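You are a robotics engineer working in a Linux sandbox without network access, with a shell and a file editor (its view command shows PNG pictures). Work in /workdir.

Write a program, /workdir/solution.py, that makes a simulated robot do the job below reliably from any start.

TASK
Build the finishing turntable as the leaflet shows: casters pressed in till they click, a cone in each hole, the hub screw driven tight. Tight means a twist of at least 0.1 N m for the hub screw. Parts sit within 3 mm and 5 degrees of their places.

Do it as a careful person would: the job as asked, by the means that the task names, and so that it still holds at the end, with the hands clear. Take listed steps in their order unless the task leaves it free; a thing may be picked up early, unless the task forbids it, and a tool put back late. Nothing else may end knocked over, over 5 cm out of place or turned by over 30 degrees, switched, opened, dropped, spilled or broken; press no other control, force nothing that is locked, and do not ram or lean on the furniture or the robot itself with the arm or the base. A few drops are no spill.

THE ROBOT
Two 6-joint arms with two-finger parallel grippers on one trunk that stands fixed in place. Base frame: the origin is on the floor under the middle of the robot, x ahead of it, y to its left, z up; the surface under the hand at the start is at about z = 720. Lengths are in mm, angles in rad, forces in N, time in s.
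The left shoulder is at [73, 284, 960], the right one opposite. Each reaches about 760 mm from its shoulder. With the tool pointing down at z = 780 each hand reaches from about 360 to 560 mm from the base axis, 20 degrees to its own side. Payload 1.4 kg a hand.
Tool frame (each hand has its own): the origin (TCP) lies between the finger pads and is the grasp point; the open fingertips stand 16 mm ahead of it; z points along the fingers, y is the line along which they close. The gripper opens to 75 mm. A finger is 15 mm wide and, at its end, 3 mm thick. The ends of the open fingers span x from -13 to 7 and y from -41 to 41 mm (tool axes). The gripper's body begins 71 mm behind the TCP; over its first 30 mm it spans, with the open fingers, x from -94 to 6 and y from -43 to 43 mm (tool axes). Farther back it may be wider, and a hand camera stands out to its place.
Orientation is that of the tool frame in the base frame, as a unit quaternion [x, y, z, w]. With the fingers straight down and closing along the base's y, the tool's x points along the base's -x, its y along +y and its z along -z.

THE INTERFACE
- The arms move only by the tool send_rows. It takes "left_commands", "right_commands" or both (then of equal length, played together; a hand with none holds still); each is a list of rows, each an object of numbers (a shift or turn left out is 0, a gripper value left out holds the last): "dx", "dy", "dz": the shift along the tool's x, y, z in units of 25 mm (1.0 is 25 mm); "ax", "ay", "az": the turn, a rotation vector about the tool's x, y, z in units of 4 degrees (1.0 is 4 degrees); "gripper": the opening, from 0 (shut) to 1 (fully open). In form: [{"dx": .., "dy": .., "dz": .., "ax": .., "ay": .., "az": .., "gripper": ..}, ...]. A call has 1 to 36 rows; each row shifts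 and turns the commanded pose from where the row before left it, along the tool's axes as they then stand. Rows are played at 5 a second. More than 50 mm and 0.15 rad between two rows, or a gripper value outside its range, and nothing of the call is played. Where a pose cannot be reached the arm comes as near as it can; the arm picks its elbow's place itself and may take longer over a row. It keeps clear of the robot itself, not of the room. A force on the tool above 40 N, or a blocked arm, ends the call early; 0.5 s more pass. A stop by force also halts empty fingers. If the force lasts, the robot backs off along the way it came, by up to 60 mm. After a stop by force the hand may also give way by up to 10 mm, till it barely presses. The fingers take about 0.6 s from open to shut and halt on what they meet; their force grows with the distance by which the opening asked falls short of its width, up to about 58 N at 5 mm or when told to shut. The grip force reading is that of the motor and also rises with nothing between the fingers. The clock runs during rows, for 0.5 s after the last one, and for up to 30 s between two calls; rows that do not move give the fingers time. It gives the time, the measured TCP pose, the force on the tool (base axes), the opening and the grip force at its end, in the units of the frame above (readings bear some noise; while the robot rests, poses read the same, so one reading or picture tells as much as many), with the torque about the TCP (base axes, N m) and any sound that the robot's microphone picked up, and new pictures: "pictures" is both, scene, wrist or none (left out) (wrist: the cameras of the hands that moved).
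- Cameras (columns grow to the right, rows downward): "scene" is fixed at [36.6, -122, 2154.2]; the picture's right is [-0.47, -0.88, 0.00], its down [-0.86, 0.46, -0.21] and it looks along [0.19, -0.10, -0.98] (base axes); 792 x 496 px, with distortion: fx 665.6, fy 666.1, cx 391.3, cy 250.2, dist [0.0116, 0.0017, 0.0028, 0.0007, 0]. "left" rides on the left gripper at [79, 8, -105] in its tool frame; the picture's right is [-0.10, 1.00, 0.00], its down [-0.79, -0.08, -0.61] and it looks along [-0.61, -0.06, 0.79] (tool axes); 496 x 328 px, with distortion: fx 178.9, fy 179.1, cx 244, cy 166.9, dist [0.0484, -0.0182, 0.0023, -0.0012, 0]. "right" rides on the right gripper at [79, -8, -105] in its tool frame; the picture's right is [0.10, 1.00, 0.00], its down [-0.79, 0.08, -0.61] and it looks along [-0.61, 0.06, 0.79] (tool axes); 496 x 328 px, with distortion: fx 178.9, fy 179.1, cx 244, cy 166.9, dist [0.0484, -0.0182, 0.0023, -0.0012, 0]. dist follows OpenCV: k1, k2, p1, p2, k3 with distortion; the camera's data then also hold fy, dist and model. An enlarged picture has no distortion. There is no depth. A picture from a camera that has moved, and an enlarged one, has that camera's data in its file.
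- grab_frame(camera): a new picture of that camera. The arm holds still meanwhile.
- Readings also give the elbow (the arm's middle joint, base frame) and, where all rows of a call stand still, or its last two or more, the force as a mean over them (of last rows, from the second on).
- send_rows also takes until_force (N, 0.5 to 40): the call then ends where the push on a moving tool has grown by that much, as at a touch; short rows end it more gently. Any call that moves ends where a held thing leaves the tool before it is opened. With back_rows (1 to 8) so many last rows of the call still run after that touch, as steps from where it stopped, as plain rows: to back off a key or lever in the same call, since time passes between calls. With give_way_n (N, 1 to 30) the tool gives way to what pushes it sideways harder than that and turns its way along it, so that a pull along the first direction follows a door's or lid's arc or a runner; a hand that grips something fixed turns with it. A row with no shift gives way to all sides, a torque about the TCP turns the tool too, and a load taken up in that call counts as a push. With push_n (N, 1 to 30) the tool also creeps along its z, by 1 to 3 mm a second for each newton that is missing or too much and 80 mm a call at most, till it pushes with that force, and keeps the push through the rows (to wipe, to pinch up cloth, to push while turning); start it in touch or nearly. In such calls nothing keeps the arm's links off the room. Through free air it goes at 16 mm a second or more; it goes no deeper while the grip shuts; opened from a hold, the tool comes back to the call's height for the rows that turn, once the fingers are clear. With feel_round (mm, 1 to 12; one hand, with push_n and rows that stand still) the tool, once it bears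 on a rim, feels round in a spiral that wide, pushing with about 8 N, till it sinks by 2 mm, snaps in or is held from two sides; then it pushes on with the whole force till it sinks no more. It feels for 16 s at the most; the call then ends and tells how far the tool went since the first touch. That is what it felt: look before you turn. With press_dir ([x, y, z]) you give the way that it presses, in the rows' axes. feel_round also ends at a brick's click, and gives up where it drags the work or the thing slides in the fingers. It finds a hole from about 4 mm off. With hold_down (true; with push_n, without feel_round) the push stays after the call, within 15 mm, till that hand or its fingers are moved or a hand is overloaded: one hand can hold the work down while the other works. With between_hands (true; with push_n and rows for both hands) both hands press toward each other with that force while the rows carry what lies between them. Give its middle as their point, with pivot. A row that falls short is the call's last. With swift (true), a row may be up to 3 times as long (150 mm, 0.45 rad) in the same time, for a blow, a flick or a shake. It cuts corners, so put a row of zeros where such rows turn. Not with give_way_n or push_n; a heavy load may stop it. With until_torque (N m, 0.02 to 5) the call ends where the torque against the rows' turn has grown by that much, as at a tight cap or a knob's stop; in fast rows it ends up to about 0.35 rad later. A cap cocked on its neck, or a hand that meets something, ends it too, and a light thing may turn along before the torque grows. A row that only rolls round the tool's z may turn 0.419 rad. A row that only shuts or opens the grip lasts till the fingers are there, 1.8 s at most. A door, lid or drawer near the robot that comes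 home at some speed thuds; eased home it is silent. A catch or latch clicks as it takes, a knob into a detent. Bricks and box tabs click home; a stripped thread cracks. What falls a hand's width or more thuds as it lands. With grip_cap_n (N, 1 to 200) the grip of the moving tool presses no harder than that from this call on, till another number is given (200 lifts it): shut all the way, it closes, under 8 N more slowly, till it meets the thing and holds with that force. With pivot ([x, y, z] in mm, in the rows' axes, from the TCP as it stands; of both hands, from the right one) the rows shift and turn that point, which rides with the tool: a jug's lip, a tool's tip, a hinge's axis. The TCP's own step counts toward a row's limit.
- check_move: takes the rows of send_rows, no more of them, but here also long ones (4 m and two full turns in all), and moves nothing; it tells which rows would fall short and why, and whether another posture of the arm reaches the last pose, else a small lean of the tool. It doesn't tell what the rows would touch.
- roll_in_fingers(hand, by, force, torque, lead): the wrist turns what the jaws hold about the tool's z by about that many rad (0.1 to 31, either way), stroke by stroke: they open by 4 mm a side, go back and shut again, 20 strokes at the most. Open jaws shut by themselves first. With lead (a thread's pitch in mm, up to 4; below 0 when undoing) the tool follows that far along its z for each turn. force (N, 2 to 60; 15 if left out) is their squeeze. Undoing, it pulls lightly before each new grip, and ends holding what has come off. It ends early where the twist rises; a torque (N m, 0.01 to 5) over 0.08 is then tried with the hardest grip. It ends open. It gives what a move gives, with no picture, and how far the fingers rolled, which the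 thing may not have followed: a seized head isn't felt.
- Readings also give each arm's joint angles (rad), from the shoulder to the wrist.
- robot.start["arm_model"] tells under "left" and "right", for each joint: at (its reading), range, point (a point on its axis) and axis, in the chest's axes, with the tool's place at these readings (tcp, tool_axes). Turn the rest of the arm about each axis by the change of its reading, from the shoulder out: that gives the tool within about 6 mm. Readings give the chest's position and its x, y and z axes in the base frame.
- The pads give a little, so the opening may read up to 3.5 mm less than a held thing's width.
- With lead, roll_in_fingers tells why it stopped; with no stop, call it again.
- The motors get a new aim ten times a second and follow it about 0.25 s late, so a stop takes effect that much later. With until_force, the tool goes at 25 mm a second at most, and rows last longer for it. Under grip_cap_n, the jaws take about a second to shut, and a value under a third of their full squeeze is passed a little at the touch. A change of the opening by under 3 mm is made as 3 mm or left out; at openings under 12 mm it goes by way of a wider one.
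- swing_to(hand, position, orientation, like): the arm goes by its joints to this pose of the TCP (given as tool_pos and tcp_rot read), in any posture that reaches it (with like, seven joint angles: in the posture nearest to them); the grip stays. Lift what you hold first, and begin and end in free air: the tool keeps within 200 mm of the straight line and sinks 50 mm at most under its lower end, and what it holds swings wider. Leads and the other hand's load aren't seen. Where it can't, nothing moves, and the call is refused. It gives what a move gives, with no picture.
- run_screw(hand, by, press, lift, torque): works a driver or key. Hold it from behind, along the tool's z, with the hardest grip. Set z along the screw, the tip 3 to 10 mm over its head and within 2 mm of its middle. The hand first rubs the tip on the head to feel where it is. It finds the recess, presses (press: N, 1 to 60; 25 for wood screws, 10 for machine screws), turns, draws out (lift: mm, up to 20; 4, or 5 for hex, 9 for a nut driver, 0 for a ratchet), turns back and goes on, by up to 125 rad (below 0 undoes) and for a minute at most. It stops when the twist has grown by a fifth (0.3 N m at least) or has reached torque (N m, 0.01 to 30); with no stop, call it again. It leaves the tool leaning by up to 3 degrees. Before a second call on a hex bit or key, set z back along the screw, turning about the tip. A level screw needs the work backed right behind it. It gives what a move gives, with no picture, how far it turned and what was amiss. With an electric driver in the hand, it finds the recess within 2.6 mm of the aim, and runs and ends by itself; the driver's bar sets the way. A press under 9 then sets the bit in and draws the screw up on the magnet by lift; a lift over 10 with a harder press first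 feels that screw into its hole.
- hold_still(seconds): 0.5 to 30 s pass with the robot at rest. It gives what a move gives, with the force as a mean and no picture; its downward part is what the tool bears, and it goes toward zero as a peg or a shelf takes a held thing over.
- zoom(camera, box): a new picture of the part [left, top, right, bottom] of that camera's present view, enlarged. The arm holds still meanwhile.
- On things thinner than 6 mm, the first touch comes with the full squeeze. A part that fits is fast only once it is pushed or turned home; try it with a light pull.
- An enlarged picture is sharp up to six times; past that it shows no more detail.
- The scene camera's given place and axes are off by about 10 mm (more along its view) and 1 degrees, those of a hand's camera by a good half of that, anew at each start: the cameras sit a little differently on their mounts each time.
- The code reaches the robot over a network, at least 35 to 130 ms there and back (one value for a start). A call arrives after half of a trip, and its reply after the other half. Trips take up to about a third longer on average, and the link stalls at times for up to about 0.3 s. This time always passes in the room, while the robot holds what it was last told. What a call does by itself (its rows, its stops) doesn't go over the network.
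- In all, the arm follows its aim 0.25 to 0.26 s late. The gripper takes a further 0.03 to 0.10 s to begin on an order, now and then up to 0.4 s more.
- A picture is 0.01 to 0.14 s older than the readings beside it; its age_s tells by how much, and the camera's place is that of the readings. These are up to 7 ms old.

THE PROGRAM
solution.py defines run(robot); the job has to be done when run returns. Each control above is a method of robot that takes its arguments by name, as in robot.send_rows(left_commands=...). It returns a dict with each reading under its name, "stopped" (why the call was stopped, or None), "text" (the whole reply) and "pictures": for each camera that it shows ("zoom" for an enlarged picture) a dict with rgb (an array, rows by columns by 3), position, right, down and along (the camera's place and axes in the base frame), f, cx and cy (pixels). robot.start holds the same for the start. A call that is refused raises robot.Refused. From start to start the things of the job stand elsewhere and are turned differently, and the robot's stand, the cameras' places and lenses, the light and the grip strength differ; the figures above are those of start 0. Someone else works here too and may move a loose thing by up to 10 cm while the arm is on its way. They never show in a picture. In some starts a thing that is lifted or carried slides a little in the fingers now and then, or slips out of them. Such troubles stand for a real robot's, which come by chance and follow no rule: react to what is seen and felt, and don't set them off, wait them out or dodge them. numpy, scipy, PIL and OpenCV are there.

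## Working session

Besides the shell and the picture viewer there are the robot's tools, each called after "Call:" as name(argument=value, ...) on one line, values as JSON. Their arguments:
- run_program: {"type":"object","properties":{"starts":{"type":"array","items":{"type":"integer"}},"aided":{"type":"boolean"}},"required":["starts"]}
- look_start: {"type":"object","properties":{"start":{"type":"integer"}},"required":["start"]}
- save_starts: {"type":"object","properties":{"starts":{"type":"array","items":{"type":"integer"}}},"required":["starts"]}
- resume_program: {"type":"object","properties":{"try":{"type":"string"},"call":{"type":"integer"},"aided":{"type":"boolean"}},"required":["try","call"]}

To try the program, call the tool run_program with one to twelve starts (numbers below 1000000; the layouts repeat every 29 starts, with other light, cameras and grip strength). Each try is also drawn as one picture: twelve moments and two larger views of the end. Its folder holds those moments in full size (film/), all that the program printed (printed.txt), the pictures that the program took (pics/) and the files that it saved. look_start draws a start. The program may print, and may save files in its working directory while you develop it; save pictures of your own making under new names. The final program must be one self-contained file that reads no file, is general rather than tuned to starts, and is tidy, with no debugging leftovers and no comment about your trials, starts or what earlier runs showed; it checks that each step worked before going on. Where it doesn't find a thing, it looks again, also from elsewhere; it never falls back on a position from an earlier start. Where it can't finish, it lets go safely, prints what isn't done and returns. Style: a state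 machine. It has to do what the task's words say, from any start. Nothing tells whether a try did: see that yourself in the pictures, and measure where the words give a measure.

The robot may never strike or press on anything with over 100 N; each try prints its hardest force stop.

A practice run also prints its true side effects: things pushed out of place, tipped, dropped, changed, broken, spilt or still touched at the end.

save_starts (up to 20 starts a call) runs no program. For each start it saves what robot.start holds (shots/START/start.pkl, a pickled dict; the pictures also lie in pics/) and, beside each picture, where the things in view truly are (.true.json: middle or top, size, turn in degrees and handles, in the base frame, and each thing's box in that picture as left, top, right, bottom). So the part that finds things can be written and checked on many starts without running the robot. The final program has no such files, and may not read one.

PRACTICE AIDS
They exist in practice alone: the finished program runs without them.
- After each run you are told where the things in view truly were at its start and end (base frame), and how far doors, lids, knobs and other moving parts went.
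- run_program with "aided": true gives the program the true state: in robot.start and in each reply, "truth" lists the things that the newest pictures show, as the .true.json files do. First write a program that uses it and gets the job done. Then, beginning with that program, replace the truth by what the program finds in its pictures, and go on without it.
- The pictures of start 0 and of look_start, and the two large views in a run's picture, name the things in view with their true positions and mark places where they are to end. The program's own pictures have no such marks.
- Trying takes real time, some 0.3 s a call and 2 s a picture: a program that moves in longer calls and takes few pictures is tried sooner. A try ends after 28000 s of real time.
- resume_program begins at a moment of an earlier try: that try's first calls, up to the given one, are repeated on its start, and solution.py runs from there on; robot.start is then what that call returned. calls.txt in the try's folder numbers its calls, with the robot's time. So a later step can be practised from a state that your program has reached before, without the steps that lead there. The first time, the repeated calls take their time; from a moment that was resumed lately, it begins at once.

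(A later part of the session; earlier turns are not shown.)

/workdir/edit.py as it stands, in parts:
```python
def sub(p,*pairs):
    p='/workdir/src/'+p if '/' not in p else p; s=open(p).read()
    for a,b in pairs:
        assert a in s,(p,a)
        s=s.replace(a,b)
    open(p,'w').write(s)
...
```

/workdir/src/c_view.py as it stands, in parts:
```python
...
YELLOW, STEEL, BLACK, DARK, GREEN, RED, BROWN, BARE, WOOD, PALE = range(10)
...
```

```bash
cd /workdir; cat src/i_parts.py src/g_arm.py
```

```text
# ---------------------------------------------------------------- finding the small parts

class Evidence:
    """What one view says for and against a part at each pixel (in per cent), given the fixtures."""

    ODD = DARK + 1

    def __init__(self, view, scene):
        self.view = view
        plates = [thing for thing in scene.fixtures.values() if isinstance(thing.shape, Plate)]
        maps = view.colours([thing.hulls()[:1] for thing in plates])
        beside = cv2.blur(maps[..., YELLOW], (int(view.focal / 15),) * 2) > 0.12
        maps[..., YELLOW] = np.maximum(maps[..., YELLOW], maps[..., PALE] * beside)
        self.floor = np.full(view.rgb.shape[:2], TABLE, np.int16)
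        for z in np.r_[np.arange(TABLE + 3, 800, 3), np.arange(800, min(view.eye[2] - 20, scene.ground.max()), 10)]:
            self.floor[FINE.seen_from(view, scene.ground, z) >= z] = z
        plain = np.maximum(maps[..., BARE], maps[..., WOOD] * (1 - maps[..., STEEL]) * (1 - maps[..., YELLOW]))
        self.votes = np.dstack([200 * maps[..., :self.ODD] - 100, 30 - 40 * plain]).astype(np.int8)
        self.free = view.clear.copy()
        self.free[:2], self.free[-2:], self.free[:, :2], self.free[:, -2:] = 0, 0, 0, 0
        for thing in scene.fixtures.values():
            self.explain(thing.hulls()[1:] if thing in plates else thing.hulls(), 2.0)
        for thing in scene.fitted:
            self.explain(thing.hulls())
        self.explain_greys(scene)

    def explain_greys(self, scene):
        """Grey that is too broad for a part, or lies deep in a crowded patch, is the leaflet, the wall or the floor."""
        points = self.view.at_height(np.dstack(np.indices(self.free.shape)[::-1]), TABLE)
        scale, grey = self.view.scale(points), self.votes[..., [STEEL, BLACK]].max(2) > -20
        core = cv2.distanceTransform(np.uint8(grey), cv2.DIST_L2, 5) > 24 * scale
        broad = cv2.distanceTransform(np.uint8(~core), cv2.DIST_L2, 5) < 25 * scale
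        self.free[grey & (broad | (scene.crowding[COARSE.index(points)] > 12))] = 0

    def explain(self, hulls, margin=1.0):
        """Pixels within these outlines no longer speak for or against another part."""
        for hull in hulls:
            scale = self.view.scale(hull.mean(0))
            if scale < 50:
                self.free[cv2.dilate(self.view.paint(self.view.blank(), [hull]), disc(margin * scale)) > 0] = 0

    def sees(self, point, slack=0.0):
        uv = self.view.project(point)
        return bool(self.view.scale(point) < 50 and (uv > -slack).all() and (uv < self.view.size + slack).all())

    def worth(self, point):
        """How well this view shows a point."""
        row, column = self.view.index(self.view.project(point))
        shown = self.sees(point, -15 * self.view.scale(point)) and self.view.clear[row, column] and self.floor[row, column] < point[2] + 5
        return self.view.scale(point) * unit(self.view.eye - point)[2] * (1.0 if shown else 0.3)

    def weigh(self, solid, poses):
        """The area (mm2) that speaks for each of many poses less that against it, and the area that tells."""
        view = self.view
        eyes = carry(inverse(poses), view.eye[None])[:, 0]
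        back = unit(eyes - solid.middle)
        facing = back @ solid.normals.T
        local = carry(inverse(view.pose) @ poses, solid.points)
        uv = local[..., :2] * (view.focal / np.maximum(local[..., 2:], 1)) + view.centre
        row, column = view.index(uv)
        height = poses[:, 2, :3] @ solid.points.T + poses[:, 2, 3:]
        weight = np.maximum(facing, 0) * solid.areas_seen(eyes) * self.free[row, column] * (height > self.floor[row, column] - 2)
        votes = self.votes[row, column, solid.colours] / 100
        if solid.metal:
            mirrored = 2 * facing * (poses[:, 2, :3] @ solid.normals.T) - (poses[:, 2, :3] * back).sum(1)[:, None]
            dim, odd = (mirrored < 0.2) & (solid.colours != DARK), self.votes[row, column, self.ODD] / 100
            votes = np.where(dim, np.maximum(odd, 0.5 * votes) / 0.4, np.maximum(votes, 2 * odd - 0.9))
            weight = weight * np.where(dim, 0.4, 1)
        return (weight * votes).sum(-1), weight.sum(-1)

    def seeds(self, colour):
        """Points on the ground under unexplained patches of a colour."""
        patches = ((self.votes[..., colour] > -20) & (self.free > 0)).astype(np.uint8)
        count, labels, stats, _ = cv2.connectedComponentsWithStats(cv2.morphologyEx(patches, cv2.MORPH_CLOSE, disc(1)))
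        for label in (label for label in range(1, count) if stats[label, cv2.CC_STAT_AREA] >= 6):
            points = self.view.at_height(np.argwhere(labels == label)[:, ::-1], self.floor[labels == label][:, None] + 12)
            area = len(points) / self.view.scale(points.mean(0)) ** 2
            if 20 < area < 3500:
                cells = np.unique(np.rint((points - points.mean(0))[:, :2] / 30), axis=0, return_inverse=True)[1].ravel()
                for cell in np.nonzero(np.bincount(cells) > len(points) * min(150 / area, 0.3))[0]:
                    yield points[cells == cell].mean(0)

    def halo(self, thing):
        """The share of a part's surroundings that has the part's colour too."""
        scale = self.view.scale(thing.middle)
        inside = self.view.paint(self.view.blank(), thing.hulls())
        around = (cv2.dilate(inside, disc(6 * scale)) > cv2.dilate(inside, disc(2.5 * scale))) & (self.free > 0)
        return (self.votes[..., thing.shape.colour][around] > 0).sum(), around.sum()


class Guess(Thing):
    """A part's likeliest pose near a point. Its gain is the area that speaks for it, edges included,
    and its agreement that area's share of the whole."""

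    RESTING, PROPPED = spread_matrix((0.3, 0.3, 15), (3, 3, 1)), spread_matrix(12, 3)

    def __init__(self, solid, seed, eye, scene, evidence):
        evidence = sorted((e for e in evidence if e.sees(seed, 10)), key=lambda e: -e.worth(seed))
        self.shape, self.scene, self.evidence, self.gain, self.agreement = solid, scene, evidence[:4], 0.0, 0.0
        level = np.ptp(scene.ground_at(seed + np.r_[ring(solid.extent / 2, 0, 12), ring(0.8 * solid.extent, 0, 20)])) < 2
        tilts = sorted({*solid.rests, *solid.odd_rests, *(() if level else range(20, 180, 28))})
        turns = np.concatenate([grid([0] if tilt % 180 == 0 else range(0, 360, 30), [tilt]) for tilt in tilts])
        holes = scene.holes()
        starts = [np.array([*hole, 0, 0]) for hole in holes[length(holes - seed[:2]) < 25]]
        starts += [self.centred(seed, eye, 0, 0, [[0, 0, solid.height]])]
        spots = np.array([self.centred(seed, eye, *turned, solid.bulk) for turned in turns] + starts)
        gains = self.rate(scene.dropped(solid, spots))[0]
        if gains.max() > -0.03 * solid.areas.sum():
            order = [k for k in np.argsort(-gains) if (gains[spots[:, 3] == spots[k, 3]] > gains[k]).sum() < 3]
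            chosen = {*order[:6], *np.nonzero(spots[:, 3] % 180 == 0)[0]}
            _, fit, self.edge_gain = max((self.polish(spots[k], level) for k in chosen), key=lambda trial: trial[0])
            self.pose = fit.pose
            self.review()

    def centred(self, seed, eye, heading, tilt, mark):
        """The spot at which a part so turned has a mark (in its own axes) on the line from the eye to the seed."""
        pose = self.scene.dropped(self.shape, np.array([[*seed[:2], heading, tilt]]))[0]
        mark, middle = carry(pose, np.r_[mark, self.shape.middle])
        return np.r_[(seed + (eye - seed) * (mark - seed)[2] / (eye - seed)[2] + middle - mark)[:2], heading, tilt]

    def rate(self, poses):
        gain, area, total = np.zeros(len(poses)), np.zeros(len(poses)), 1e-9
        for evidence in self.evidence:
            weight = min(evidence.view.scale(place(poses[0])), 3.0)
            more, seen = evidence.weigh(self.shape, poses)
            gain, area, total = gain + weight * more, area + weight * seen, total + weight
        resting = abs(tilt_of(poses)[:, None] - self.shape.rests).min(1) < 2
        return (gain - np.where(resting, 0, 0.06) * area) / total, area / total

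    def polish(self, spot, level):
        """Improve a spot by colour and then by edges; gives the gain, the fit and the edges' part of the gain."""
        moves = np.r_[np.zeros((1, 4)), np.diag([1, 1, 4, 0 if level else 3]), np.diag([-1, -1, -4, 0 if level else -3])]
        for size in (4, 4, 4, 2, 2, 2, 1, 1, 1):
            gains = self.rate(self.scene.dropped(self.shape, spot + size * moves))[0]
            spot = spot + size * moves[gains.argmax()]
        prior = self.RESTING if spot[3] in self.shape.rests + self.shape.odd_rests else self.PROPPED
        fit = fit_pose(self.shape, self.scene.dropped(self.shape, spot[None])[0], [e.view for e in self.evidence[:2]], prior,
                       (2.5, 1.5, 1.0))
        edge_gain = 5 * fit.count * (fit.support - 0.35)
        return self.rate(fit.pose[None])[0][0] + edge_gain, fit, edge_gain

    def review(self):
        (gain,), (area,) = self.rate(self.pose[None])
        alike, around = np.sum([evidence.halo(self) for evidence in self.evidence] + [(0, 1)], 0)
        self.gain = gain + min(self.edge_gain, max(gain, 0)) - area * 1.5 * max(alike / around - 0.1, 0)
        self.agreement = self.gain / (area + 0.015 * self.shape.areas.sum())


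def relocate(scene, part, view, span=9.0):
    """Fit a part anew in a view that may show it some millimetres off. Gives its pose, or None if
    neither colour nor edges bear it out; a part that is mostly hidden keeps its pose."""
    evidence, solid = Evidence(view, scene), part.shape
    across = np.linspace(-span, span, 15)
    offsets = grid(across, across, [0]) @ view.pose[:3, :3].T
    poses = shift(*offsets.T) @ part.pose
    gain, area = evidence.weigh(solid, poses)
    whole = solid.areas.sum() / 4
    merit = gain / whole + edge_score(solid.edges(view, part.pose), poses, view, 1.0) - 0.1 * (length(offsets) / span) ** 2
    fit = fit_pose(solid, poses[merit.argmax()], [view], spread_matrix((1, 1, 8), (3, 3, 1.5)), (1.8, 1.2, 0.8, 0.6), part.pose)
    if np.median(area) < 0.25 * whole:
        return fit.pose if fit.support * fit.in_sight > 0.45 else part.pose
    (gain,), (area,) = evidence.weigh(solid, fit.pose[None])
    borne_out = fit.support > 0.42 or gain > -0.2 * area and fit.support > 0.55 * min(area / whole, 0.6)
    return fit.pose if borne_out or area < 0.3 * whole else None


def find_parts(scene, evidence, wanted, near, radius, least):
    """The parts that best explain the views with at least that agreement, at most so many of each kind as wanted."""
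    guesses, found, crowding = [], [], scene.crowding
    for colour in {solid.colour for solid in wanted}:
        seeds = []
        for seed, eye in ((seed, e.view.eye) for e in evidence for seed in e.seeds(colour)):
            if length((seed - near)[:2]) < radius and crowding[COARSE.index(seed)] < 20 \
                    and all(length((seed - other)[:2]) > 9 for other, its_eye in seeds if len(evidence) > 2 or (eye == its_eye).all()):
                seeds.append((seed, eye))
                guesses += [Guess(solid, seed, eye, scene, evidence) for solid in wanted if solid.colour == colour]
    guesses = [guess for guess in guesses if guess.agreement > least and crowding[COARSE.index(guess.middle)] < 9]
    while True:
        guesses = [guess for guess in guesses
                   if guess.agreement > least and wanted[guess.shape] > sum(part.shape is guess.shape for part in found)]
        if not guesses:
            return found
        best = max(guesses, key=lambda guess: guess.gain * guess.agreement)
        found.append(best)
        for one in best.evidence:
            one.explain(best.hulls())
        guesses = [guess for guess in guesses if best.distance(guess.middle[None])[0] > 3]
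        for guess in guesses:
            if length(guess.middle - best.middle) < 80:
                guess.review()
# ---------------------------------------------------------------- moving an arm

class Trouble(Exception):
    """A step didn't work out; the text says what was seen or felt."""


class NoWay(Trouble):
    """A move wasn't begun, as there is no way for it."""


def read_pose(reply, hand):
    T = placed(np.eye(4), reply[f"{hand}_tool_pos"])
    T[:3, :3] = Rotation.from_quat(reply[f"{hand}_tcp_rot"]).as_matrix()
    return T


def row_between(A, B):
    """The row that takes the commanded pose from A to B."""
    step = step_between(np.eye(4), inverse(A) @ B)
    return dict(zip(("ax", "ay", "az", "dx", "dy", "dz"), np.r_[np.degrees(step[:3]) / 4, step[3:] / 25].tolist()))


def eased(span):
    """Fractions of a move that starts and ends gently; span is its length in full-speed rows."""
    count = int(np.ceil(max(1.5 * span, 2.2 * np.sqrt(span), 1)))
    return (1 - np.cos(np.pi * np.arange(1, count + 1) / count)) / 2


def straight(A, B, pace=40.0):
    """Poses, one to a row, on the straight way from A to B."""
    step = step_between(A, B)
    return np.array([nudged(A, part * step) for part in eased(max(length(step[3:]) / pace, length(step[:3]) / 0.12))])


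class Arm:
    """One arm. Friction leaves each joint short of its order by a lag, and a force on the tool bends
    the soft joints; the orders make up for both."""

    LEAST_LAG = np.array([0.008, 0.0055, 0.008, 0.011, 0.013, 0.0125])
    LAG_BY_TORQUE = np.array([0, 0.0018, 0.0012, 0.0045, 0.010, 0])
    DROOP = np.array([0, 0.00055, 0.0002, 0, 0, 0])
    STIFFNESS = np.array([100.0, 100.0, 115.0, 13.0, 13.0, 13.0])
    FULL_OPENING = 75.0
    LIFT, STEERING = 1, [1, 3, 4]

    def __init__(self, robot, hand, calibration):
        self.robot, self.hand, self.side, self.calibration = robot, hand, SIDES[hand], calibration
        self.lens = robot.start["pictures"][hand]
        self.held, self.sounds = None, []
        self.read(robot.start)
        self.order, self.anchored = self.q, False

    def read(self, reply):
        self.reply = reply
        self.q = np.delete(reply[f"{self.hand}_joint angles"], 2)
        self.opening = reply[f"{self.hand}_grip_width"]
        self.sounds += [reply["heard"]] if reply.get("heard") else []

    def jacobian(self, q, point):
        """How a point (tool axes) turns and shifts with each joint, one joint to a row."""
        points, axes, tool = joint_frames(self.side, q)
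        return np.concatenate([axes, np.cross(axes, carry(tool, np.array([point], float)) - points)], -1)

    def torques(self, q, force, point):
        """Joint torques (N m) that exert a force (base axes) at a point (tool axes)."""
        return 1e-3 * self.jacobian(q, point)[..., 3:] @ force

    def bearing(self, q):
        """Joint torques that bear the held thing."""
        return self.torques(q, [0, 0, self.held.shape.weight], self.held.middle) if self.held else np.zeros(6)

    def strain(self, q):
        """How far the orders must lie from the joints to hold them still, and by how much friction makes them lag."""
        weight, bearing = gravity_torques(*joint_frames(self.side, q)), self.bearing(q)
        return bearing / self.STIFFNESS - self.DROOP * weight, self.LEAST_LAG + self.LAG_BY_TORQUE * abs(weight - bearing)

    def sag(self, q):
        return -self.calibration.values[self.hand][6:12] * self.bearing(q)

    def play(self, q):
        return np.tanh((self.order - q - self.strain(q)[0]) / 0.004)

    def tool(self, q, play=0.0):
        return self.calibration.tool(self.hand, q + self.sag(q), play)

    @property
    def pose(self):
        return self.tool(self.q, self.play(self.q))

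    def joints(self, T):
        q = self.calibration.joints(self.hand, T)
        return q - self.sag(q)

    def swing(self, q):
        T = forward(self.side, q)
        self.read(self.robot.swing_to(hand=self.hand, position=place(T).tolist(), like=np.insert(q, 2, 0).tolist(),
                                      orientation=Rotation.from_matrix(T[:3, :3]).as_quat().tolist()))
        self.order, self.anchored = q, True

    def reorder(self, order):
        """Give a nearby order outright. Rows only shift the last command, which strays from the orders
        after a stop and when the arm is nearly straight."""
        try:
            self.swing(np.clip(order, JOINT_LOW, JOINT_HIGH))
        except self.robot.Refused:
            self.anchored = True
            self.send([order] * 2)

    def anchor(self):
        if not self.anchored:
            self.reorder(self.order)

    def rows(self, orders):
        rows, last = [], self.order
        for order in orders:
            step = step_between(forward(self.side, last), forward(self.side, order))
            count = int(max(length(step[3:]) / 47, length(step[:3]) / 0.143)) + 1
            poses = forward(self.side, np.linspace(last, order, count + 1))
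            rows += [row_between(A, B) for A, B in zip(poses, poses[1:])]
            last = order
        return rows

    def send(self, orders, opening=None):
        """Play joint orders, one to a row."""
        orders = np.clip(orders, JOINT_LOW, JOINT_HIGH)
        rows = self.rows(orders)
        if opening is not None:
            rows[0]["gripper"] = float(np.clip(opening / self.FULL_OPENING, 0, 1))
        for first in range(0, len(rows), 36):
            self.read(self.robot.send_rows(**{f"{self.hand}_commands": rows[first:first + 36]}))
            reasons = [value for key, value in self.reply.items() if value and (key == "stopped" or "out of reach" in key)]
            if reasons:
                self.order, self.anchored = self.q + self.strain(self.q)[0], False
                raise Trouble(f"the {self.hand} arm was stopped: {reasons[0]}")
        self.order = orders[-1]

    def orders_along(self, path):
        """Orders that take the joints truly along a path of joint angles."""
        slack, first = self.calibration.slack(self.hand), self.strain(self.q)[0]
        held, order, orders = self.q - slack * self.play(self.q), self.order - first, []
        for q, strain, lag in zip(path, *self.strain(np.array(path))):
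            moving, sense = abs(q - held) > 0.0006, np.sign(q - held)
            if not orders:
                orders.append(np.where(moving, held + 0.8 * (lag + slack) * sense, order) + first)
            order, held = np.where(moving, q + (lag + slack) * sense, order), np.where(moving, q, held)
            orders.append(order + strain)
        return orders

    def follow(self, path, opening=None, still=2):
        self.anchor()
        orders = self.orders_along(path)
        self.send(orders + orders[-1:] * still, opening)

    def move(self, T, pace=40.0, opening=None, still=2):
        poses = straight(self.pose, T, pace)
        path = self.joints(poses).clip(JOINT_LOW, JOINT_HIGH)
        if length(place(self.tool(path)) - place(poses)).max() > 5:
            raise NoWay(f"the {self.hand} arm doesn't reach far enough")
        self.follow(path, opening, still)

    def rest(self, rows=1, opening=None):
        self.anchor()
        self.send([self.order] * rows, opening)

    def relax(self):
        """Take the strain out of the joints where they stand."""
        self.reorder(self.q + self.strain(self.q)[0])

    def creep(self, step, rows=1, share=1.0):
        """Move some joints by a small step, allowing for a share of their lag, or for as much as they are
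        already taut. The other joints are eased, so that friction holds them."""
        self.anchor()
        strain, lag = self.strain(self.q)
        gap, sense = self.order - self.q - strain, np.sign(step)
        taut = sense * (gap * sense).clip(share * lag, 2.2 * lag) + self.calibration.slack(self.hand) * (sense - self.play(self.q))
        start = self.q + strain + np.where(sense == 0, gap.clip(-0.5 * lag, 0.5 * lag), taut)
        self.send(start + np.outer(np.r_[np.linspace(0, 1, rows + 1)[rows < 2:], 1, 1], step))

    def steer(self, target, point, tolerances, rounds=5):
        """Bring a point of the tool to a target by the shoulder's lift and two joints of the wrist,
        till the share of each is within its tolerance (mm)."""
        for _ in range(rounds):
            J, step = self.jacobian(self.q, point)[self.STEERING, 3:], np.zeros(6)
            needed = np.linalg.solve(J @ J.T + 100 * np.eye(3), J @ (target - place(self.pose @ shift(*point))))
            step[self.STEERING] = np.where(abs(needed) * length(J) > tolerances, needed.clip(-0.04, 0.04), 0)
            if not step.any():
                break
            self.creep(step, share=0.7)

    def sinking(self, point):
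        """The way that a point of the tool goes for each mm that the shoulder alone sinks it, and the shoulder's turn for that."""
        way = self.jacobian(self.q, point)[self.LIFT, 3:]
        return way / -way[2], 1 / -way[2]

    def sink(self, point, depth, beyond=0.0, rows=4):
        """Lower a point of the tool by the shoulder alone, which keeps truly to its arc, and turn it that much (rad) beyond."""
        self.creep(np.eye(6)[self.LIFT] * (self.sinking(point)[1] * depth + beyond), rows)

    def press(self, force, point, seconds=1.0):
        """Push with a force (base axes) at a point of the tool that already bears on something."""
        strain = self.torques(self.q, np.array(force, float), point) / self.STIFFNESS
        self.send(self.order + np.outer(np.r_[eased(5 * seconds / 1.5), 1], strain))

    def look(self, target, radius):
        """An enlarged picture of the surroundings of a point."""
        camera = self.pose @ inverse(self.calibration.tool_in_camera(self.hand))
        local = carry(inverse(camera), np.array([target], float))[0]
        size = np.array(self.lens["rgb"].shape[1::-1])
        half = np.clip(self.lens["f"] * radius / local[2], size[1] / 12, size[1] / 2) * size / size[1]
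        middle = np.clip(local[:2] / local[2] * self.lens["f"] + [self.lens["cx"], self.lens["cy"]], half, size - half)
        return self.picture(np.r_[middle - half, middle + half])

    def picture(self, box):
        picture = self.robot.zoom(camera=self.hand, box=[float(edge) for edge in box])["pictures"]["zoom"]
        shown = picture_pose(picture) @ inverse(self.calibration.nominal[self.hand])
        q = self.q if length(place(shown) - place(forward(self.side, self.q))) < 1.5 else joints_for(self.side, shown)
        view = View(picture, self.hand, q + self.sag(q), self.play(q), self.opening)
        self.calibration.locate(view)
        return view
```

```bash
cd /workdir; sed -n '/^class Seat/,$p' src/h_scene.py; grep -n "class Seat" src/*; cat src/f_plates.py
```

```text
class Seat(Thing):
    """A part's place on a plate. Its foot lies at a point of the plate's axes, and meets the rim of its
    hole that much higher (entry); so much of the seated part is out of sight (buried)."""

    def __init__(self, scene, shape, plate, foot, entry, buried=0.0):
        self.scene, self.shape, self.plate, self.foot, self.entry, self.buried = scene, shape, plate, foot, entry, buried

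    @property
    def pose(self):
        return self.scene.fixtures[self.plate].pose @ shift(*self.foot)

    @property
    def mouth(self):
        """The part's pose as it meets the rim."""
        return self.pose @ shift(z=self.entry)

    def edges(self, view, T):
        edges = self.shape.edges(view, T)
        return edges[edges.points[:, 2] > self.buried - 0.1]

    def find(self, views):
        """The pose of the part at this seat, if views show one; both are in the seat's axes."""
        prior, reaches = spread_matrix(4, 3), (4.0, 2.5, 1.5, 1.0, 0.6)
        fit = fit_pose(self, np.eye(4), views, prior, reaches)
        if fit.support < 0.55:
            starts = shift(z=3 + self.buried) @ leaning(np.zeros((6, 3)), np.arange(0, 360, 60), 12) @ shift(z=-self.buried)
            askew = max((fit_pose(self, start, views, prior, reaches[1:]) for start in starts), key=lambda fit: fit.support)
            fit = askew if askew.support > fit.support + 0.08 else fit
        coloured = self.shape is not CONE or max(cone_votes(view, fit.pose) for view in views) > 0.3
        return fit.pose if coloured and fit.support > 0.35 else None

    def holds(self, pose):
        """Whether a part at a pose (in this seat's axes) sits in its place."""
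        if pose is None:
            return False
        return length(carry(pose, self.shape.middle) - self.shape.middle)[0] < (2.2 if self.shape is SCREW else 2.8) and tilt_of(pose) < 6


class Laden:
    """A plate with parts in its seats. All of them hide edges, and cones add their outlines."""

    def __init__(self, plate, seats):
        self.plate, self.seats = plate, seats

    def edges(self, view, T):
        hidden, parts = view.blank(), []

        def shown(edges, outside=0.0):
            _, uv, normal = edges.seen(view, T)
            return edges[hidden[view.index(uv + outside * normal)] == 0]

        standing = [(seat.shape.hulls(T @ shift(*seat.foot))[0], seat) for seat in self.seats]
        standing += [(hull, None) for hull in self.plate.hulls(T)[1:]]
        for hull, seat in sorted(standing, key=lambda pair: length(pair[0].mean(0) - view.eye)):
            if view.scale(hull).max() < 50:
                view.paint(hidden, [hull])
                if seat and seat.shape is CONE:
                    parts.append(shown(seat.edges(view, T @ shift(*seat.foot)).shifted(seat.foot), 2.0))
        return Edges.join(parts + [shown(self.plate.all_edges)])


class Raster:
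    """A square grid over the table; rows run along x and columns along y."""

    LOW, HIGH = np.array([100.0, -880.0]), np.array([900.0, 720.0])

    def __init__(self, cell):
        self.cell = cell
        self.shape = tuple(((self.HIGH - self.LOW) / cell).astype(int))

    def points(self, z):
        return grid(*[low + self.cell * np.arange(n) for low, n in zip(self.LOW, self.shape)], [z]).reshape(self.shape + (3,))

    def index(self, points):
        cells = np.clip(np.rint((points[..., :2] - self.LOW) / self.cell), 0, np.array(self.shape) - 1).astype(int)
        return cells[..., 0], cells[..., 1]

    def fill(self, image, points, value):
        corners = np.rint((points[:, 1::-1] - self.LOW[::-1]) / self.cell * 8).astype(np.int32)
        return cv2.fillConvexPoly(image, cv2.convexHull(corners), float(value), shift=3)

    def seen_from(self, view, image, z):
        """The image, laid out level at height z, as the view's camera would see it."""
        axes = np.array([[0, self.cell, self.LOW[0]], [self.cell, 0, self.LOW[1]], [0, 0, z]]) - np.outer(view.eye, [0, 0, 1])
        lens = np.array([[view.focal, 0, view.centre[0]], [0, view.focal, view.centre[1]], [0, 0, 1]])
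        return cv2.warpPerspective(image, lens @ view.pose[:3, :3].T @ axes, view.rgb.shape[1::-1], flags=cv2.INTER_NEAREST)


FINE, COARSE = Raster(1.0), Raster(4.0)


def disc(radius):
    return cv2.getStructuringElement(cv2.MORPH_ELLIPSE, (2 * int(round(radius)) + 1,) * 2)


def from_above(views, z, colour):
    """For each cell of the coarse raster at height z: how well it is seen, and the vote for a colour."""
    points = COARSE.points(z)
    seen, votes = np.zeros(COARSE.shape), np.zeros(COARSE.shape)
    for view in views:
        uv, scale = view.project(points), view.scale(points)
        weight = view.open_at(uv) * (scale < 50) * np.minimum(scale, 1.5) * unit(view.eye - points)[..., 2] ** 4
        seen += weight
        votes += weight * sample(view.colours()[..., colour].copy(), uv)
    return seen, votes / np.maximum(seen, 1e-9)


class Scene:
    """The wooden things and the driver (fixtures), the loose parts, and the parts already fitted."""

    SHELF, SHOULDER = ((-200, -600, 826), (184, 600, 915)), (60, 300, 60, 826, 1010)

    def __init__(self):
        self.fixtures, self.loose, self.fitted, self.arms = {}, [], [], {}
        self.ground = np.full(FINE.shape, TABLE, np.float32)
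        self.crowded, self.clutter = np.zeros(COARSE.shape, bool), np.full(COARSE.shape, TABLE)
        self.littered, self.wall = self.crowded, Raster.LOW[1]

    @property
    def crowding(self):
        """How deep (mm) each cell of the coarse raster lies in a crowded patch."""
        return COARSE.cell * cv2.distanceTransform(np.uint8(self.crowded), cv2.DIST_L2, 5)

    def distance(self, points, skip=()):
        """How far points are from everything but the things to skip; exact only up to 50 mm."""
        nearest = np.minimum.reduce([points[..., 2] - self.clutter[COARSE.index(points)], points[..., 1] - self.wall,
                                     box_distance(points, *self.SHELF), pillar_distance(abs(points), *self.SHOULDER)])
        low, high = points.reshape(-1, 3).min(0), points.reshape(-1, 3).max(0)
        for thing in [*self.fixtures.values(), *self.loose, *self.fitted, *self.arms.values()]:
            middle, reach = thing.middle, thing.shape.extent + 50
            if thing not in skip and box_distance(middle, low, high) < reach:
                close = ((points - middle) ** 2).sum(-1) < reach ** 2
                nearest[close] = np.minimum(nearest[close], thing.distance(points[close]))
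        return nearest

    def set_fixture(self, shape, pose):
        self.fixtures.setdefault(shape, Thing(shape, pose)).pose = pose
        self.lay_ground()

    def remove(self, thing):
        self.loose = [part for part in self.loose if part is not thing]
        self.fixtures.pop(thing.shape, None)
        self.lay_ground()

    def lay_ground(self):
        """Lay out the heights at which parts can rest."""
        self.ground[:] = TABLE
        for thing in sorted(self.fixtures.values(), key=lambda thing: thing.middle[2]):
            thing.shape.emboss(self.ground, thing.pose)

    def covered(self, things, margin):
        """The cells of the coarse raster that lie under these things or within a margin of them."""
        mask = np.zeros(COARSE.shape, np.uint8)
        for hull in (hull for thing in things for hull in thing.hulls()):
            COARSE.fill(mask, hull, 1)
        return cv2.dilate(mask, disc(margin / COARSE.cell)) > 0

    def map_clutter(self, views):
        """Mark as crowded all that is neither table nor kit: the floor, the wall, the leaflet and other kits.
        The deeper in such a patch, the taller it may be. Mark as littered all that isn't bare table."""
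        littered = (from_above(views, TABLE + 8, BARE)[1] < 0.6) & ~self.covered(self.fixtures.values(), 16)
        self.littered = cv2.morphologyEx(littered.astype(np.uint8), cv2.MORPH_OPEN, np.ones((2, 2))) > 0
        seen, brown = from_above(views, TABLE + 5, BROWN)
        foreign = (((brown < 0.35) | (seen < 0.01)) & ~self.covered(self.fixtures.values(), 12)).astype(np.uint8)
        broad = cv2.morphologyEx(foreign, cv2.MORPH_OPEN, disc(6))
        self.crowded = cv2.morphologyEx(broad, cv2.MORPH_CLOSE, disc(10)) > 0
        self.crowded &= ~self.covered(self.fixtures.values(), 12)
        near, far = COARSE.index(np.array([[290, 0], [560, 0]]))[0]
        standing = self.crowded.astype(np.uint8)
        standing[:near] = standing[near]
        depth = COARSE.cell * cv2.distanceTransform(standing, cv2.DIST_L2, 5)
        self.clutter = TABLE + np.minimum(45 * cv2.dilate(standing, disc(1)) + 2 * depth, 300)
        self.wall = COARSE.LOW[1] + COARSE.cell * np.median(standing[near:far].argmin(1)) - 20

    def crowded_round(self, point, radius):
        """The share of a circle round a point that is crowded."""
        return self.crowded[COARSE.index(point + ring(radius, 0, 12))].mean()

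    def free_spots(self, part, near, count):
        """Roomy spots on the table for a part, well spread, and the nearer to a point the better."""
        others = [thing for thing in [*self.fixtures.values(), *self.loose] if thing is not part]
        taken = self.crowded | self.covered(others, 0) | self.littered & ~self.covered([part], 12)
        room, apart = (COARSE.cell * cv2.distanceTransform((~mask).astype(np.uint8), cv2.DIST_L2, 5) for mask in (taken, self.crowded))
        points = COARSE.points(TABLE)
        spare = np.minimum(room - part.shape.extent, apart - 120)
        fit = (spare > 0) & (points[..., 0] > 270) & (points[..., 0] < 600) & (abs(points[..., 1]) < 560)
        points, merit = points[fit], (np.minimum(spare, 60) - 0.08 * length(points - near))[fit]
        spots = []
        while len(points) and len(spots) < count:
            spots.append(points[merit.argmax(), :2])
            elsewhere = length(points[:, :2] - spots[-1]) > 90
            points, merit = points[elsewhere], merit[elsewhere]
        return np.array(spots).reshape(-1, 2)

    def ground_at(self, points):
        return self.ground[FINE.index(points)]

    def dropped(self, solid, spots):
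        """Poses of a part let down onto the ground; a spot is its middle's x and y, its heading and its tilt."""
        poses = leaning(np.c_[spots[:, :2], np.zeros(len(spots))], spots[:, 2], spots[:, 3]) @ shift(z=-solid.height / 2)
        skin = carry(poses, solid.skin)
        poses[:, 2, 3] += (self.ground_at(skin) - skin[..., 2]).max(1)
        return poses

    def holes(self):
        plates = [thing for thing in self.fixtures.values() if isinstance(thing.shape, Plate)]
        spots = [carry(t.pose, np.array([(x, y, 0) for x, y, *_ in [*t.shape.holes, *t.shape.pillars]])) for t in plates]
        return np.concatenate(spots + [np.zeros((0, 3))])[:, :2]
src/h_scene.py:20:class Seat(Thing):
# ---------------------------------------------------------------- finding the wooden plates

def find_holes(view, height):
    """Dark round spots in wood, as rows of x, y and radius on a level plane."""
    red = view.smooth[..., 0]
    size = int(np.clip(26 * view.scale(view.at_height(view.size / 2, height)), 25, 121)) | 1
    around = cv2.morphologyEx(red, cv2.MORPH_CLOSE, np.ones((size, size), np.uint8))
    dark = ((red < 0.66 * around) & (around > 50) & (view.clear > 0)).astype(np.uint8)
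    holes = []
    for contour in cv2.findContours(dark, cv2.RETR_LIST, cv2.CHAIN_APPROX_NONE)[0]:
        if not 8 <= len(contour) <= 4 * size:
            continue
        rim = view.at_height(contour[:, 0], height)[:, :2]
        middle = (rim.min(0) + rim.max(0)) / 2
        radii = length(rim - middle)
        radius = radii.mean() + 0.5 / view.scale(np.r_[middle, height])
        if 2.5 < radius < 11.5 and radii.std() < 0.22 * radius:
            holes.append(np.r_[middle, radius])
    return np.array(holes).reshape(-1, 3)


def match_holes(plate, holes, least):
    """Ways to lay a plate's hole pattern on found holes: (pattern indices, found holes, heading, middle)."""
    found = holes[abs(holes[:, 2] / plate.hole_radius - 1) < 0.3]
    if not least <= len(found) <= 40:
        return []
    spots, pattern = found[:, 0] + 1j * found[:, 1], plate.holes[:, 0] + 1j * plate.holes[:, 1]
    i, j = np.triu_indices(len(spots), 1)
    a, b = np.nonzero(~np.eye(len(pattern), dtype=bool))
    factor = (spots[j] - spots[i])[:, None] / (pattern[b] - pattern[a])
    middle = spots[i][:, None] - factor * pattern[a]
    fits = abs(abs(factor) - 1) < 0.14
    factor, middle = factor[fits], middle[fits]
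    gaps = abs((middle[:, None] + factor[:, None] * pattern)[..., None] - spots)
    near = gaps.min(2) < 7.0
    matches = []
    for k in np.argsort(-(near * (1 - gaps.min(2) / 30)).sum(1)):
        if near[k].sum() < least or len(matches) == 3:
            break
        if all(abs(middle[k] - other[3]) > 20 for other in matches):
            matches.append((np.nonzero(near[k])[0], found[gaps[k].argmin(1)[near[k]]], np.angle(factor[k]), middle[k]))
    return matches


def find_plate(plate, view, holes, height, spread=(4.0, 15.0)):
    """The best fit of a plate whose underside is at about the given height, or None."""
    best = None
    prior = spread_matrix((spread[0], spread[0], 60), (100, 100, spread[1]))
    for indices, found, heading, middle in match_holes(plate, holes, 4):
        pixels = view.project(np.c_[found[:, :2], np.full(len(found), height + plate.thickness)])
        level = T = leaning([middle.real, middle.imag, height], np.degrees(heading), 0)
        points = np.array([plate.hole(index) for index in indices])
        for _ in range(4):
            gap = (pixels - view.project(carry(T, points))).ravel()
            J = np.array([(view.project(carry(nudged(T, 1e-4 * e), points)) - pixels).ravel() + gap
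                          for e in np.eye(6)]).T / 1e-4
            T = nudged(T, np.linalg.solve(J.T @ J + prior, J.T @ gap + prior @ step_between(T, level)))
        square = len(plate.half) == 2 and plate.half[0] == plate.half[1]
        for angle in (0, 60, 120) if square else (0,):
            start = T @ turn(2, np.radians(angle))
            fit = fit_pose(plate, start, [view], prior, (2.5, 1.5, 1.0), level @ turn(2, np.radians(angle)))
            if fit.in_sight > 0.45 and fit.support > 0.55 and (best is None or fit.support > best.support):
                best = fit
    return best


LEVEL = spread_matrix((0.05, 0.05, 30), (30, 30, 0.1))


def find_outline(plate, views, ignored):
    """A plate's best fit among the likeliest places on the table, told by its outline.
    The ignored cells of the coarse raster speak neither for nor against it."""
    (seen, bare), (_, wood) = (from_above(views, TABLE + plate.thickness, colour) for colour in (BARE, WOOD))
    wooden = np.where((seen > 0.05) & ~ignored, wood - bare, 0).astype(np.float32)
    span, headings = COARSE.cell * np.arange(-34, 35), range(0, 180, 5)
    matches, fits, points = [], [], COARSE.points(TABLE)
    for heading in headings:
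        depth = plate.distance(carry(turn(2, -np.radians(heading)), grid(span, span, plate.middle[:, 2]))).reshape(len(span), -1)
        inside, around = depth < -2, (depth > 4) & (depth < 20)
        matches.append(cv2.filter2D(wooden, -1, (inside / inside.sum() - around / around.sum()).astype(np.float32)))
    match, best_heading = np.max(matches, 0), np.argmax(matches, 0)
    for _ in range(3):
        cell = np.unravel_index(match.argmax(), match.shape)
        starts = leaning(np.tile(points[cell], (2, 1)), headings[best_heading[cell]] + np.array([0, 180]), 0)
        fits += [fit_pose(plate, start, views, LEVEL, (8.0, 4.0, 2.0, 1.2)) for start in starts]
        match[length(points - points[cell]) < plate.extent] = -2
        if max(fit.support for fit in fits) > 0.45:
            break
    return max(fits, key=lambda fit: fit.support)


def likely_poses(shape, view, pose, span, spin, steps=4):
    """Distinct level poses, the likeliest first, that lie up to so many steps, a span (mm) and a spin (degrees) from a pose."""
    across = np.linspace(-span, span, 2 * steps + 1)
    gap = max(0.6 * span / steps, 1.5)
    x, y, angle = grid(across, across, np.linspace(-spin, spin, 2 * int(spin / (1.3 * gap)) + 1)).T
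    poses, edges = shift(x, y) @ pose @ turn(2, np.radians(angle)), shape.edges(view, pose)
    merit = np.concatenate([edge_score(edges, some, view, gap) for some in np.array_split(poses, len(poses) // 1000 + 1)])
    merit -= 0.01 * ((x ** 2 + y ** 2) / span ** 2 + (angle / max(spin, 1)) ** 2)
    while merit.max() > -1:
        best = merit.argmax()
        yield poses[best]
        merit[(np.hypot(x - x[best], y - y[best]) < 4 * gap) & (abs(angle - angle[best]) < 3 * gap)] = -1


def cone_votes(view, poses):
    """How yellow (-1 to 1; 0 if hidden) a view is where cones would stand at these poses."""
    uv = view.project(carry(poses, np.r_[ring(9, 15, 8), ring(6, 24, 6), ring(2, 33, 3)]))
    return (view.open_at(uv) * (2 * sample(view.colours()[..., YELLOW].copy(), uv) - 1)).mean(-1)


def turn_platter(view, T, filled):
    """The platter's pose, turned to suit the cones and empty holes that a view shows;
    filled tells in which holes cones are expected."""
    angles = np.arange(0, 360, 1.5)
    turned = T @ turn(2, np.radians(angles))
    poses = turned @ shift(*PLATTER.hole(0))
    cones = cone_votes(view, poses @ shift(z=-8))
    holes = edge_score(Edges.circle(PLATTER.hole_radius, 0, 16, contrast=1), poses, view.without_yellow(), 1.3) - 0.3
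    away = np.minimum(angles, 360 - angles)
    merit = -0.15 * np.minimum(away / 15, 1) - 0.15 * np.minimum(away / 60, 1.5)
    for k, full in enumerate(filled):
        merit += np.roll(np.maximum(cones * (1 if full else 0.6), holes * (0.6 if full else 1)), -k * len(angles) // 6)
    return turned[merit.argmax()]


def find_driver(views):
    """The poses of the driver's block and of the driver standing in it, or None."""
    bars = []
    for view in views:
        maps = view.colours()
        beside_green = cv2.dilate((maps[..., GREEN] > 0.7).astype(np.uint8), disc(view.focal / 18))
        rows, columns = np.nonzero(maps[..., RED] * beside_green * view.clear)
        if len(rows) > 3:
            bars.append((view, view.at_height([np.median(columns), np.median(rows)], DRIVER.REST + DRIVER.BAR[:, 2].mean())))
    if not bars:
        return None
    views, bar = [view for view, _ in bars], np.median([point for _, point in bars], axis=0)
    across = np.arange(-45, 46, 3.0)
    spots = grid(bar[0] + across, bar[1] + across, [TABLE], range(0, 180, 10))
    poses = leaning(spots[:, :3], spots[:, 3], 0)
    scores = np.zeros(len(poses))
    for heading in range(0, 180, 10):
        some = spots[:, 3] == heading
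        scores[some] = sum(edge_score(BLOCK.edges(view, placed(poses[some][0], bar * [1, 1, 0] + [0, 0, TABLE])), poses[some], view, 3.0)
                           for view in views)
    block = fit_pose(BLOCK, poses[scores.argmax()], views, LEVEL, (5.0, 3.0, 1.5, 1.0))
    away = place(block.pose) - bar
    start = leaning([*place(block.pose)[:2], DRIVER.REST], np.degrees(np.arctan2(away[1], away[0])), 0)
    driver = fit_pose(DRIVER, start, views, spread_matrix((0.5, 0.5, 10), 0.5))
    return (block.pose, driver.pose) if block.support > 0.35 else None


def pin(view, shape, pose, others, span=7.0):
    """Shift a view's camera by up to a span (mm) so that it shows a shape at its pose; other things help to find it."""
    across = np.linspace(-span, span, 21)
    moves = shift(*(grid(across, across, [0]) @ view.pose[:3, :3].T).T)
    scores = sum(edge_score(thing.edges(view, T), moves @ T, view, span / 9) for thing, T in [(shape, pose), *others])
    view.pose = inverse(moves[scores.argmax()]) @ view.pose
    fit = fit_pose(shape, pose, [view], spread_matrix(1, (2, 2, 0.3), view.pose[:3, :3]), (2.0, 1.2, 0.8, 0.6))
    view.pose = shift(*(carry(pose, shape.middle) - carry(fit.pose, shape.middle))[0]) @ view.pose
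    return fit.support


def find_bit(views, guess, span):
    """The pose of the driver's bit, up to a span (mm) off the guess, and how well the views bear it out."""
    lines = []
    for view in views:
        sight = unit((place(guess) - view.eye) * [1, 1, 0])
        poses = np.array([nudged(guess, np.r_[sight * np.radians(lean), np.cross([0, 0, offset], sight)])
                          for offset, lean in grid(np.arange(-span, span, 0.4), np.arange(-4, 4.1, 0.4))])
        start = poses[edge_score(SHAFT.edges(view, guess), poses, view, 0.6).argmax()]
        lines.append(fit_pose(SHAFT, start, [view], spread_matrix(1, (3, 3, 0.1)), (1.5, 1, 0.6)))
    information = spread_matrix(4, (10, 10, 0.01)) + sum(line.information for line in lines)
    pose = nudged(guess, np.linalg.solve(information, sum(line.information @ step_between(guess, line.pose) for line in lines)))
    poses = pose @ shift(z=np.arange(-span, span, 0.4))
    pose = poses[sum(edge_score(BIT.edges(view, pose), poses, view, 0.8) for view in views).argmax()]
    pose = fit_pose(BIT, pose, views, spread_matrix(0.01, (0.01, 0.01, 2)), (1.5, 1, 0.6)).pose
    return pose, min(line.support for line in lines)
```

```bash
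cd /workdir; cat t66.py t68.py t42.py; cat snap.py; cat edit.py; grep -n "HUB_TRAY" src/*
```

```text
exec(open('snap.py').read())
C=pickle.load(open('checks.pkl','rb'))
job=job_at('033_start20',843)
def mk(t):
    v=View(dict(rgb=t[0],f=t[1],cx=t[2][0],cy=t[2][1]),'left',None,0,0); v.pose,v.clear=t[3],t[4]; return v
def find(self,views):
    prior, reaches = spread_matrix(4, 3), (4.0, 2.5, 1.5, 1.0, 0.6)
    fit = fit_pose(self, np.eye(4), views, prior, reaches); first=fit.support
    if fit.support < 0.55:
        x,y,lift, heading, tilt = grid([-1.5,0,1.5],[-1.5,0,1.5],np.arange(0, 6.1, 1.5), np.arange(0, 360, 30), np.arange(5, 26, 5)).T
        poses = leaning(np.c_[x,y, lift + self.buried], heading, tilt) @ shift(z=-self.buried)
        scores = sum(edge_score(self.edges(view, np.eye(4)), poses, view, 0.7) for view in views)
        askew = max((fit_pose(self, start, views, prior, reaches[2:]) for start in poses[np.argsort(-scores)[:6]]), key=lambda fit: fit.support)
        fit = askew if askew.support > fit.support + 0.05 else fit
    return fit,first
ims=[]
for run,n,name,V in C:
    if name!=sys.argv[1]: continue
    seat=job.screw if name=='screw' else job.washer
    vs=[mk(t) for t in V]; t0=time.time()
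    old=seat.find(vs)
    fit,first=find(seat,vs)
    off=carry(fit.pose,seat.shape.middle)[0]-seat.shape.middle[0]
    print(run,n,'first %.2f'%first,'new %.2f'%fit.support,f1(off),'t%.0f'%tilt_of(fit.pose),seat.holds(fit.pose),'| old',seat.holds(old),'%.1fs'%(time.time()-t0))
    if first<.55:
        for v in vs:
            v.n=n; v.tag=run; im=draw(v,[Thing(seat,fit.pose)] ,1) if 0 else None
            im=np.ascontiguousarray(v.rgb[...,::-1])
            for u in seat.edges(v,fit.pose).seen(v,fit.pose)[1]: cv2.circle(im,tuple(np.rint(u).astype(int)),1,(255,255,0),-1)
            c=v.project(seat.shape.middle[0]).astype(int).clip(110,v.size-110); ims.append(cv2.resize(im[c[1]-110:c[1]+110,c[0]-110:c[0]+110],(300,300)))
while len(ims)%6: ims.append(ims[0]*0)
cv2.imwrite('view/a.png',np.vstack([np.hstack(ims[i:i+6]) for i in range(0,len(ims),6)]))
exec(open('snap.py').read())
ims=[]
for spec in sys.argv[1:]:
    st,n=spec.split(':'); run='033_start'+st; n=int(n)
    job=job_at(run,n); v=views(run,n+1,n+8)[0]; job.cell.calibration.locate(v)
    fit=job.cell.fit_plate(PLATTER,v,8,12)
    seats=[s for s in job.scene.fitted if s.plate is PLATTER]
    print(spec,v.n,'%.2f %.2f'%(fit.support,fit.in_sight),'up %.2f'%unit(v.eye-place(fit.pose))[2],f1(step_between(job.scene.fixtures[PLATTER].pose,fit.pose)*[57,57,57,1,1,1]),len(seats),'scale %.1f'%v.scale(place(fit.pose)))
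    ims.append(cv2.resize(draw(v,[Thing(Laden(PLATTER,seats),fit.pose)] if 0 else [],1),(620,410)))
    L=Laden(PLATTER,seats); k=620/v.size[0]
    for u in L.edges(v,fit.pose).seen(v,fit.pose)[1]: cv2.circle(ims[-1],tuple(np.rint(u*k).astype(int)),1,(255,255,0),-1)
while len(ims)%3: ims.append(ims[0]*0)
cv2.imwrite('view/a.png',np.vstack([np.hstack(ims[i:i+3]) for i in range(0,len(ims),3)]))
exec(open('snap.py').read())
from t41 import cases
# diagnose chosen EXAMINE cases: run:n
ims=[]
for spec in sys.argv[1:]:
    run,n=spec.split(':'); run=run if '_' in run else '030_start'+run
    for s,vs,T in cases(run):
        if s[0]!=int(n) and not any(v.n==int(n) for v in vs): continue
        job=restore(s[3],FakeRobot()); part=job.part; sc=job.scene
        for v in vs: job.cell.calibration.locate(v)
        ev=[Evidence(v,sc) for v in vs]
        print(spec,part.shape.name,f0(part.middle),'t%.0f'%tilt_of(part.pose),[ (t['centre'],t['tilt']) for t in T if NAMES.get(t['name']) is part.shape and length(t['centre'][:2]-part.middle[:2])<60],'crowded',sc.crowded[COARSE.index(part.middle)])
        best=[]
        for e in ev:
            for seed in e.seeds(part.shape.colour):
                if length((seed-part.middle)[:2])<45:
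                    g=Guess(part.shape,seed,e.view.eye,sc,ev)
                    if g.gain:
                        per=[tuple(np.round(np.ravel(x.weigh(part.shape,g.pose[None])))) for x in g.evidence]
                        print('  seed',f0(seed),sc.crowded[COARSE.index(seed)],'->',f0(g.middle),'t%.0f h%.0f gain %.0f edge %.0f a%.2f'%(tilt_of(g.pose),heading_of(g.pose),g.gain,g.edge_gain,g.agreement),[f0(p) for p in per]); best.append(g)
                    else: print('  seed',f0(seed),'none')
        g=sorted(best,key=lambda g:-g.gain)[:1]
        for v,e in zip(vs,ev):
            v.tag=run[9:]; ims.append(cv2.resize(draw(v,g),(392,260)))
            m=np.dstack([(e.votes[...,part.shape.colour].astype(int)+100)*1.27,(e.votes[...,e.ODD].astype(int)+10)*3,(1-e.free)*150]).astype(np.uint8); ims.append(cv2.resize(m,(392,260)))
        while len(ims)%4: ims.append(ims[0]*0)
        break
cv2.imwrite('view/a.png',np.vstack([np.hstack(ims[i:i+4]) for i in range(0,len(ims),4)]))
import sys,time,os
from devtools import *
exec(source()); exec(open('dev/rec.py').read()); exec(open('dev/job.py').read())
class FakeRobot:
    Refused=KeyError; n=t=0; truth=None
def job_at(run,n,name=None):
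    s=[s for s in snapshots(run) if s[0]>=n and name in (None,s[2])][0]; print('snapshot',s[:3]); return restore(s[3],FakeRobot())
def views(run,a,b=None):
    out=[]
    with open(f'/workdir/runs/{run}/views.pkl','rb') as f:
        while True:
            try: t=pickle.load(f)
            except Exception: break
            n=t[8].get('n',0)
            if n>(b or a): break
            if n>=a:
                p=dict(t[1],rgb=cv2.imdecode(t[1]['rgb'],1)); v=View(p,*t[2:6]); v.pose,v.tool=t[6:8]; v.tag=t[0]; v.more=t[8]; v.n=n; out.append(v)
    return out
def draw(v,things,k=1,col=(255,255,0)):
    im=cv2.resize(np.ascontiguousarray(v.rgb[...,::-1]),None,fx=k,fy=k)
    for t in things:
        if v.scale(t.middle)<50:
            for u in t.shape.edges(v,t.pose).seen(v,t.pose)[1]:
                if abs(u).max()<3000: cv2.circle(im,tuple(np.rint((u+.5)*k-.5).astype(int)),1,col,-1)
    cv2.putText(im,f'{v.n} {v.tag}',(4,22),0,.7,(0,255,255),2)
    return im
def sub(p,*pairs):
    p='/workdir/src/'+p if '/' not in p else p; s=open(p).read()
    for a,b in pairs:
        assert a in s,(p,a)
        s=s.replace(a,b)
    open(p,'w').write(s)
def between(p,a,b,new):
    p='/workdir/src/'+p if '/' not in p else p; s=open(p).read(); i=s.index(a); j=s.index(b,i+1) if b else len(s)
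    open(p,'w').write(s[:i]+new+s[j:])
src/d_shapes.py:273:HUB_TRAY = Plate("hub tray", (28, 85), 18, [(0, -60)], 3.5, [(0, 56, 5.5, 30), (0, -78, 4.5, 19), (0, 78, 4.5, 19)])
src/l_cell.py:85:        for tray in (CASTER_TRAY, CONE_TRAY, HUB_TRAY):
```

```bash
cd /workdir; python t42.py 033_start5:744 033_start5:766 033_start5:854 2>&1 | cut -c1-170 | head -30
python - <<'E'
from edit import *
sub('i_parts.py',("""        beside = cv2.blur(maps[..., YELLOW], (int(view.focal / 15),) * 2) > 0.12
""","""        patches = cv2.connectedComponents(np.uint8(maps[..., [YELLOW, PALE]].max(2) > 0.5))[1]
        share = np.bincount(patches.ravel(), maps[..., YELLOW].ravel()) / np.maximum(np.bincount(patches.ravel()), 1)
        beside = np.maximum(cv2.blur(maps[..., YELLOW], (int(view.focal / 15),) * 2), share[patches] * (patches > 0)) > 0.12
"""))
E
echo ------; python t42.py 033_start5:744 033_start5:766 033_start5:854 2>&1 | cut -c1-170 | head -30
```

```text
033_start5:744 cone (374 218 730) t116 [([377.0, 217.0, 730.0], 115)] crowded False
  seed (368 218 732) False -> (374 217 731) t115 h59 gain 278 edge 136 a0.34 ['(231 769)', '(48 756)']
  seed (368 209 732) False -> (374 217 731) t115 h59 gain 281 edge 139 a0.35 ['(231 769)', '(49 756)']
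033_start5:766 cone (367 211 741) t38 [([377.0, 217.0, 730.0], 115)] crowded False
  seed (369 220 732) none
  seed (368 209 732) False -> (374 218 730) t115 h60 gain 258 edge 78 a0.32 ['(245 765)', '(111 767)']
033_start5:854 cone (365 213 740) t38 [([377.0, 217.0, 730.0], 115)] crowded False
  seed (370 219 732) False -> (373 216 741) t38 h61 gain 146 edge -4 a0.19 ['(282 752)', '(19 678)']
  seed (368 210 732) False -> (371 211 743) t0 h161 gain 116 edge -31 a0.16 ['(299 654)', '(-1 693)']
------
033_start5:744 cone (374 218 730) t116 [([377.0, 217.0, 730.0], 115)] crowded False
  seed (372 216 732) False -> (374 217 731) t115 h59 gain 655 edge 140 a0.81 ['(587 769)', '(440 756)']
  seed (371 212 732) False -> (374 217 731) t115 h59 gain 654 edge 139 a0.81 ['(587 769)', '(441 756)']
033_start5:766 cone (367 211 741) t38 [([377.0, 217.0, 730.0], 115)] crowded False
  seed (373 219 732) False -> (376 219 729) t115 h59 gain 531 edge 62 a0.65 ['(563 763)', '(374 769)']
  seed (371 213 732) False -> (375 219 729) t115 h59 gain 535 edge 62 a0.66 ['(547 763)', '(397 769)']
033_start5:854 cone (365 213 740) t38 [([377.0, 217.0, 730.0], 115)] crowded False
  seed (373 217 732) False -> (375 218 730) t115 h59 gain 496 edge 106 a0.61 ['(493 761)', '(283 772)']
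  seed (370 212 732) False -> (376 219 732) t115 h59 gain 488 edge 107 a0.60 ['(349 759)', '(416 773)']
```

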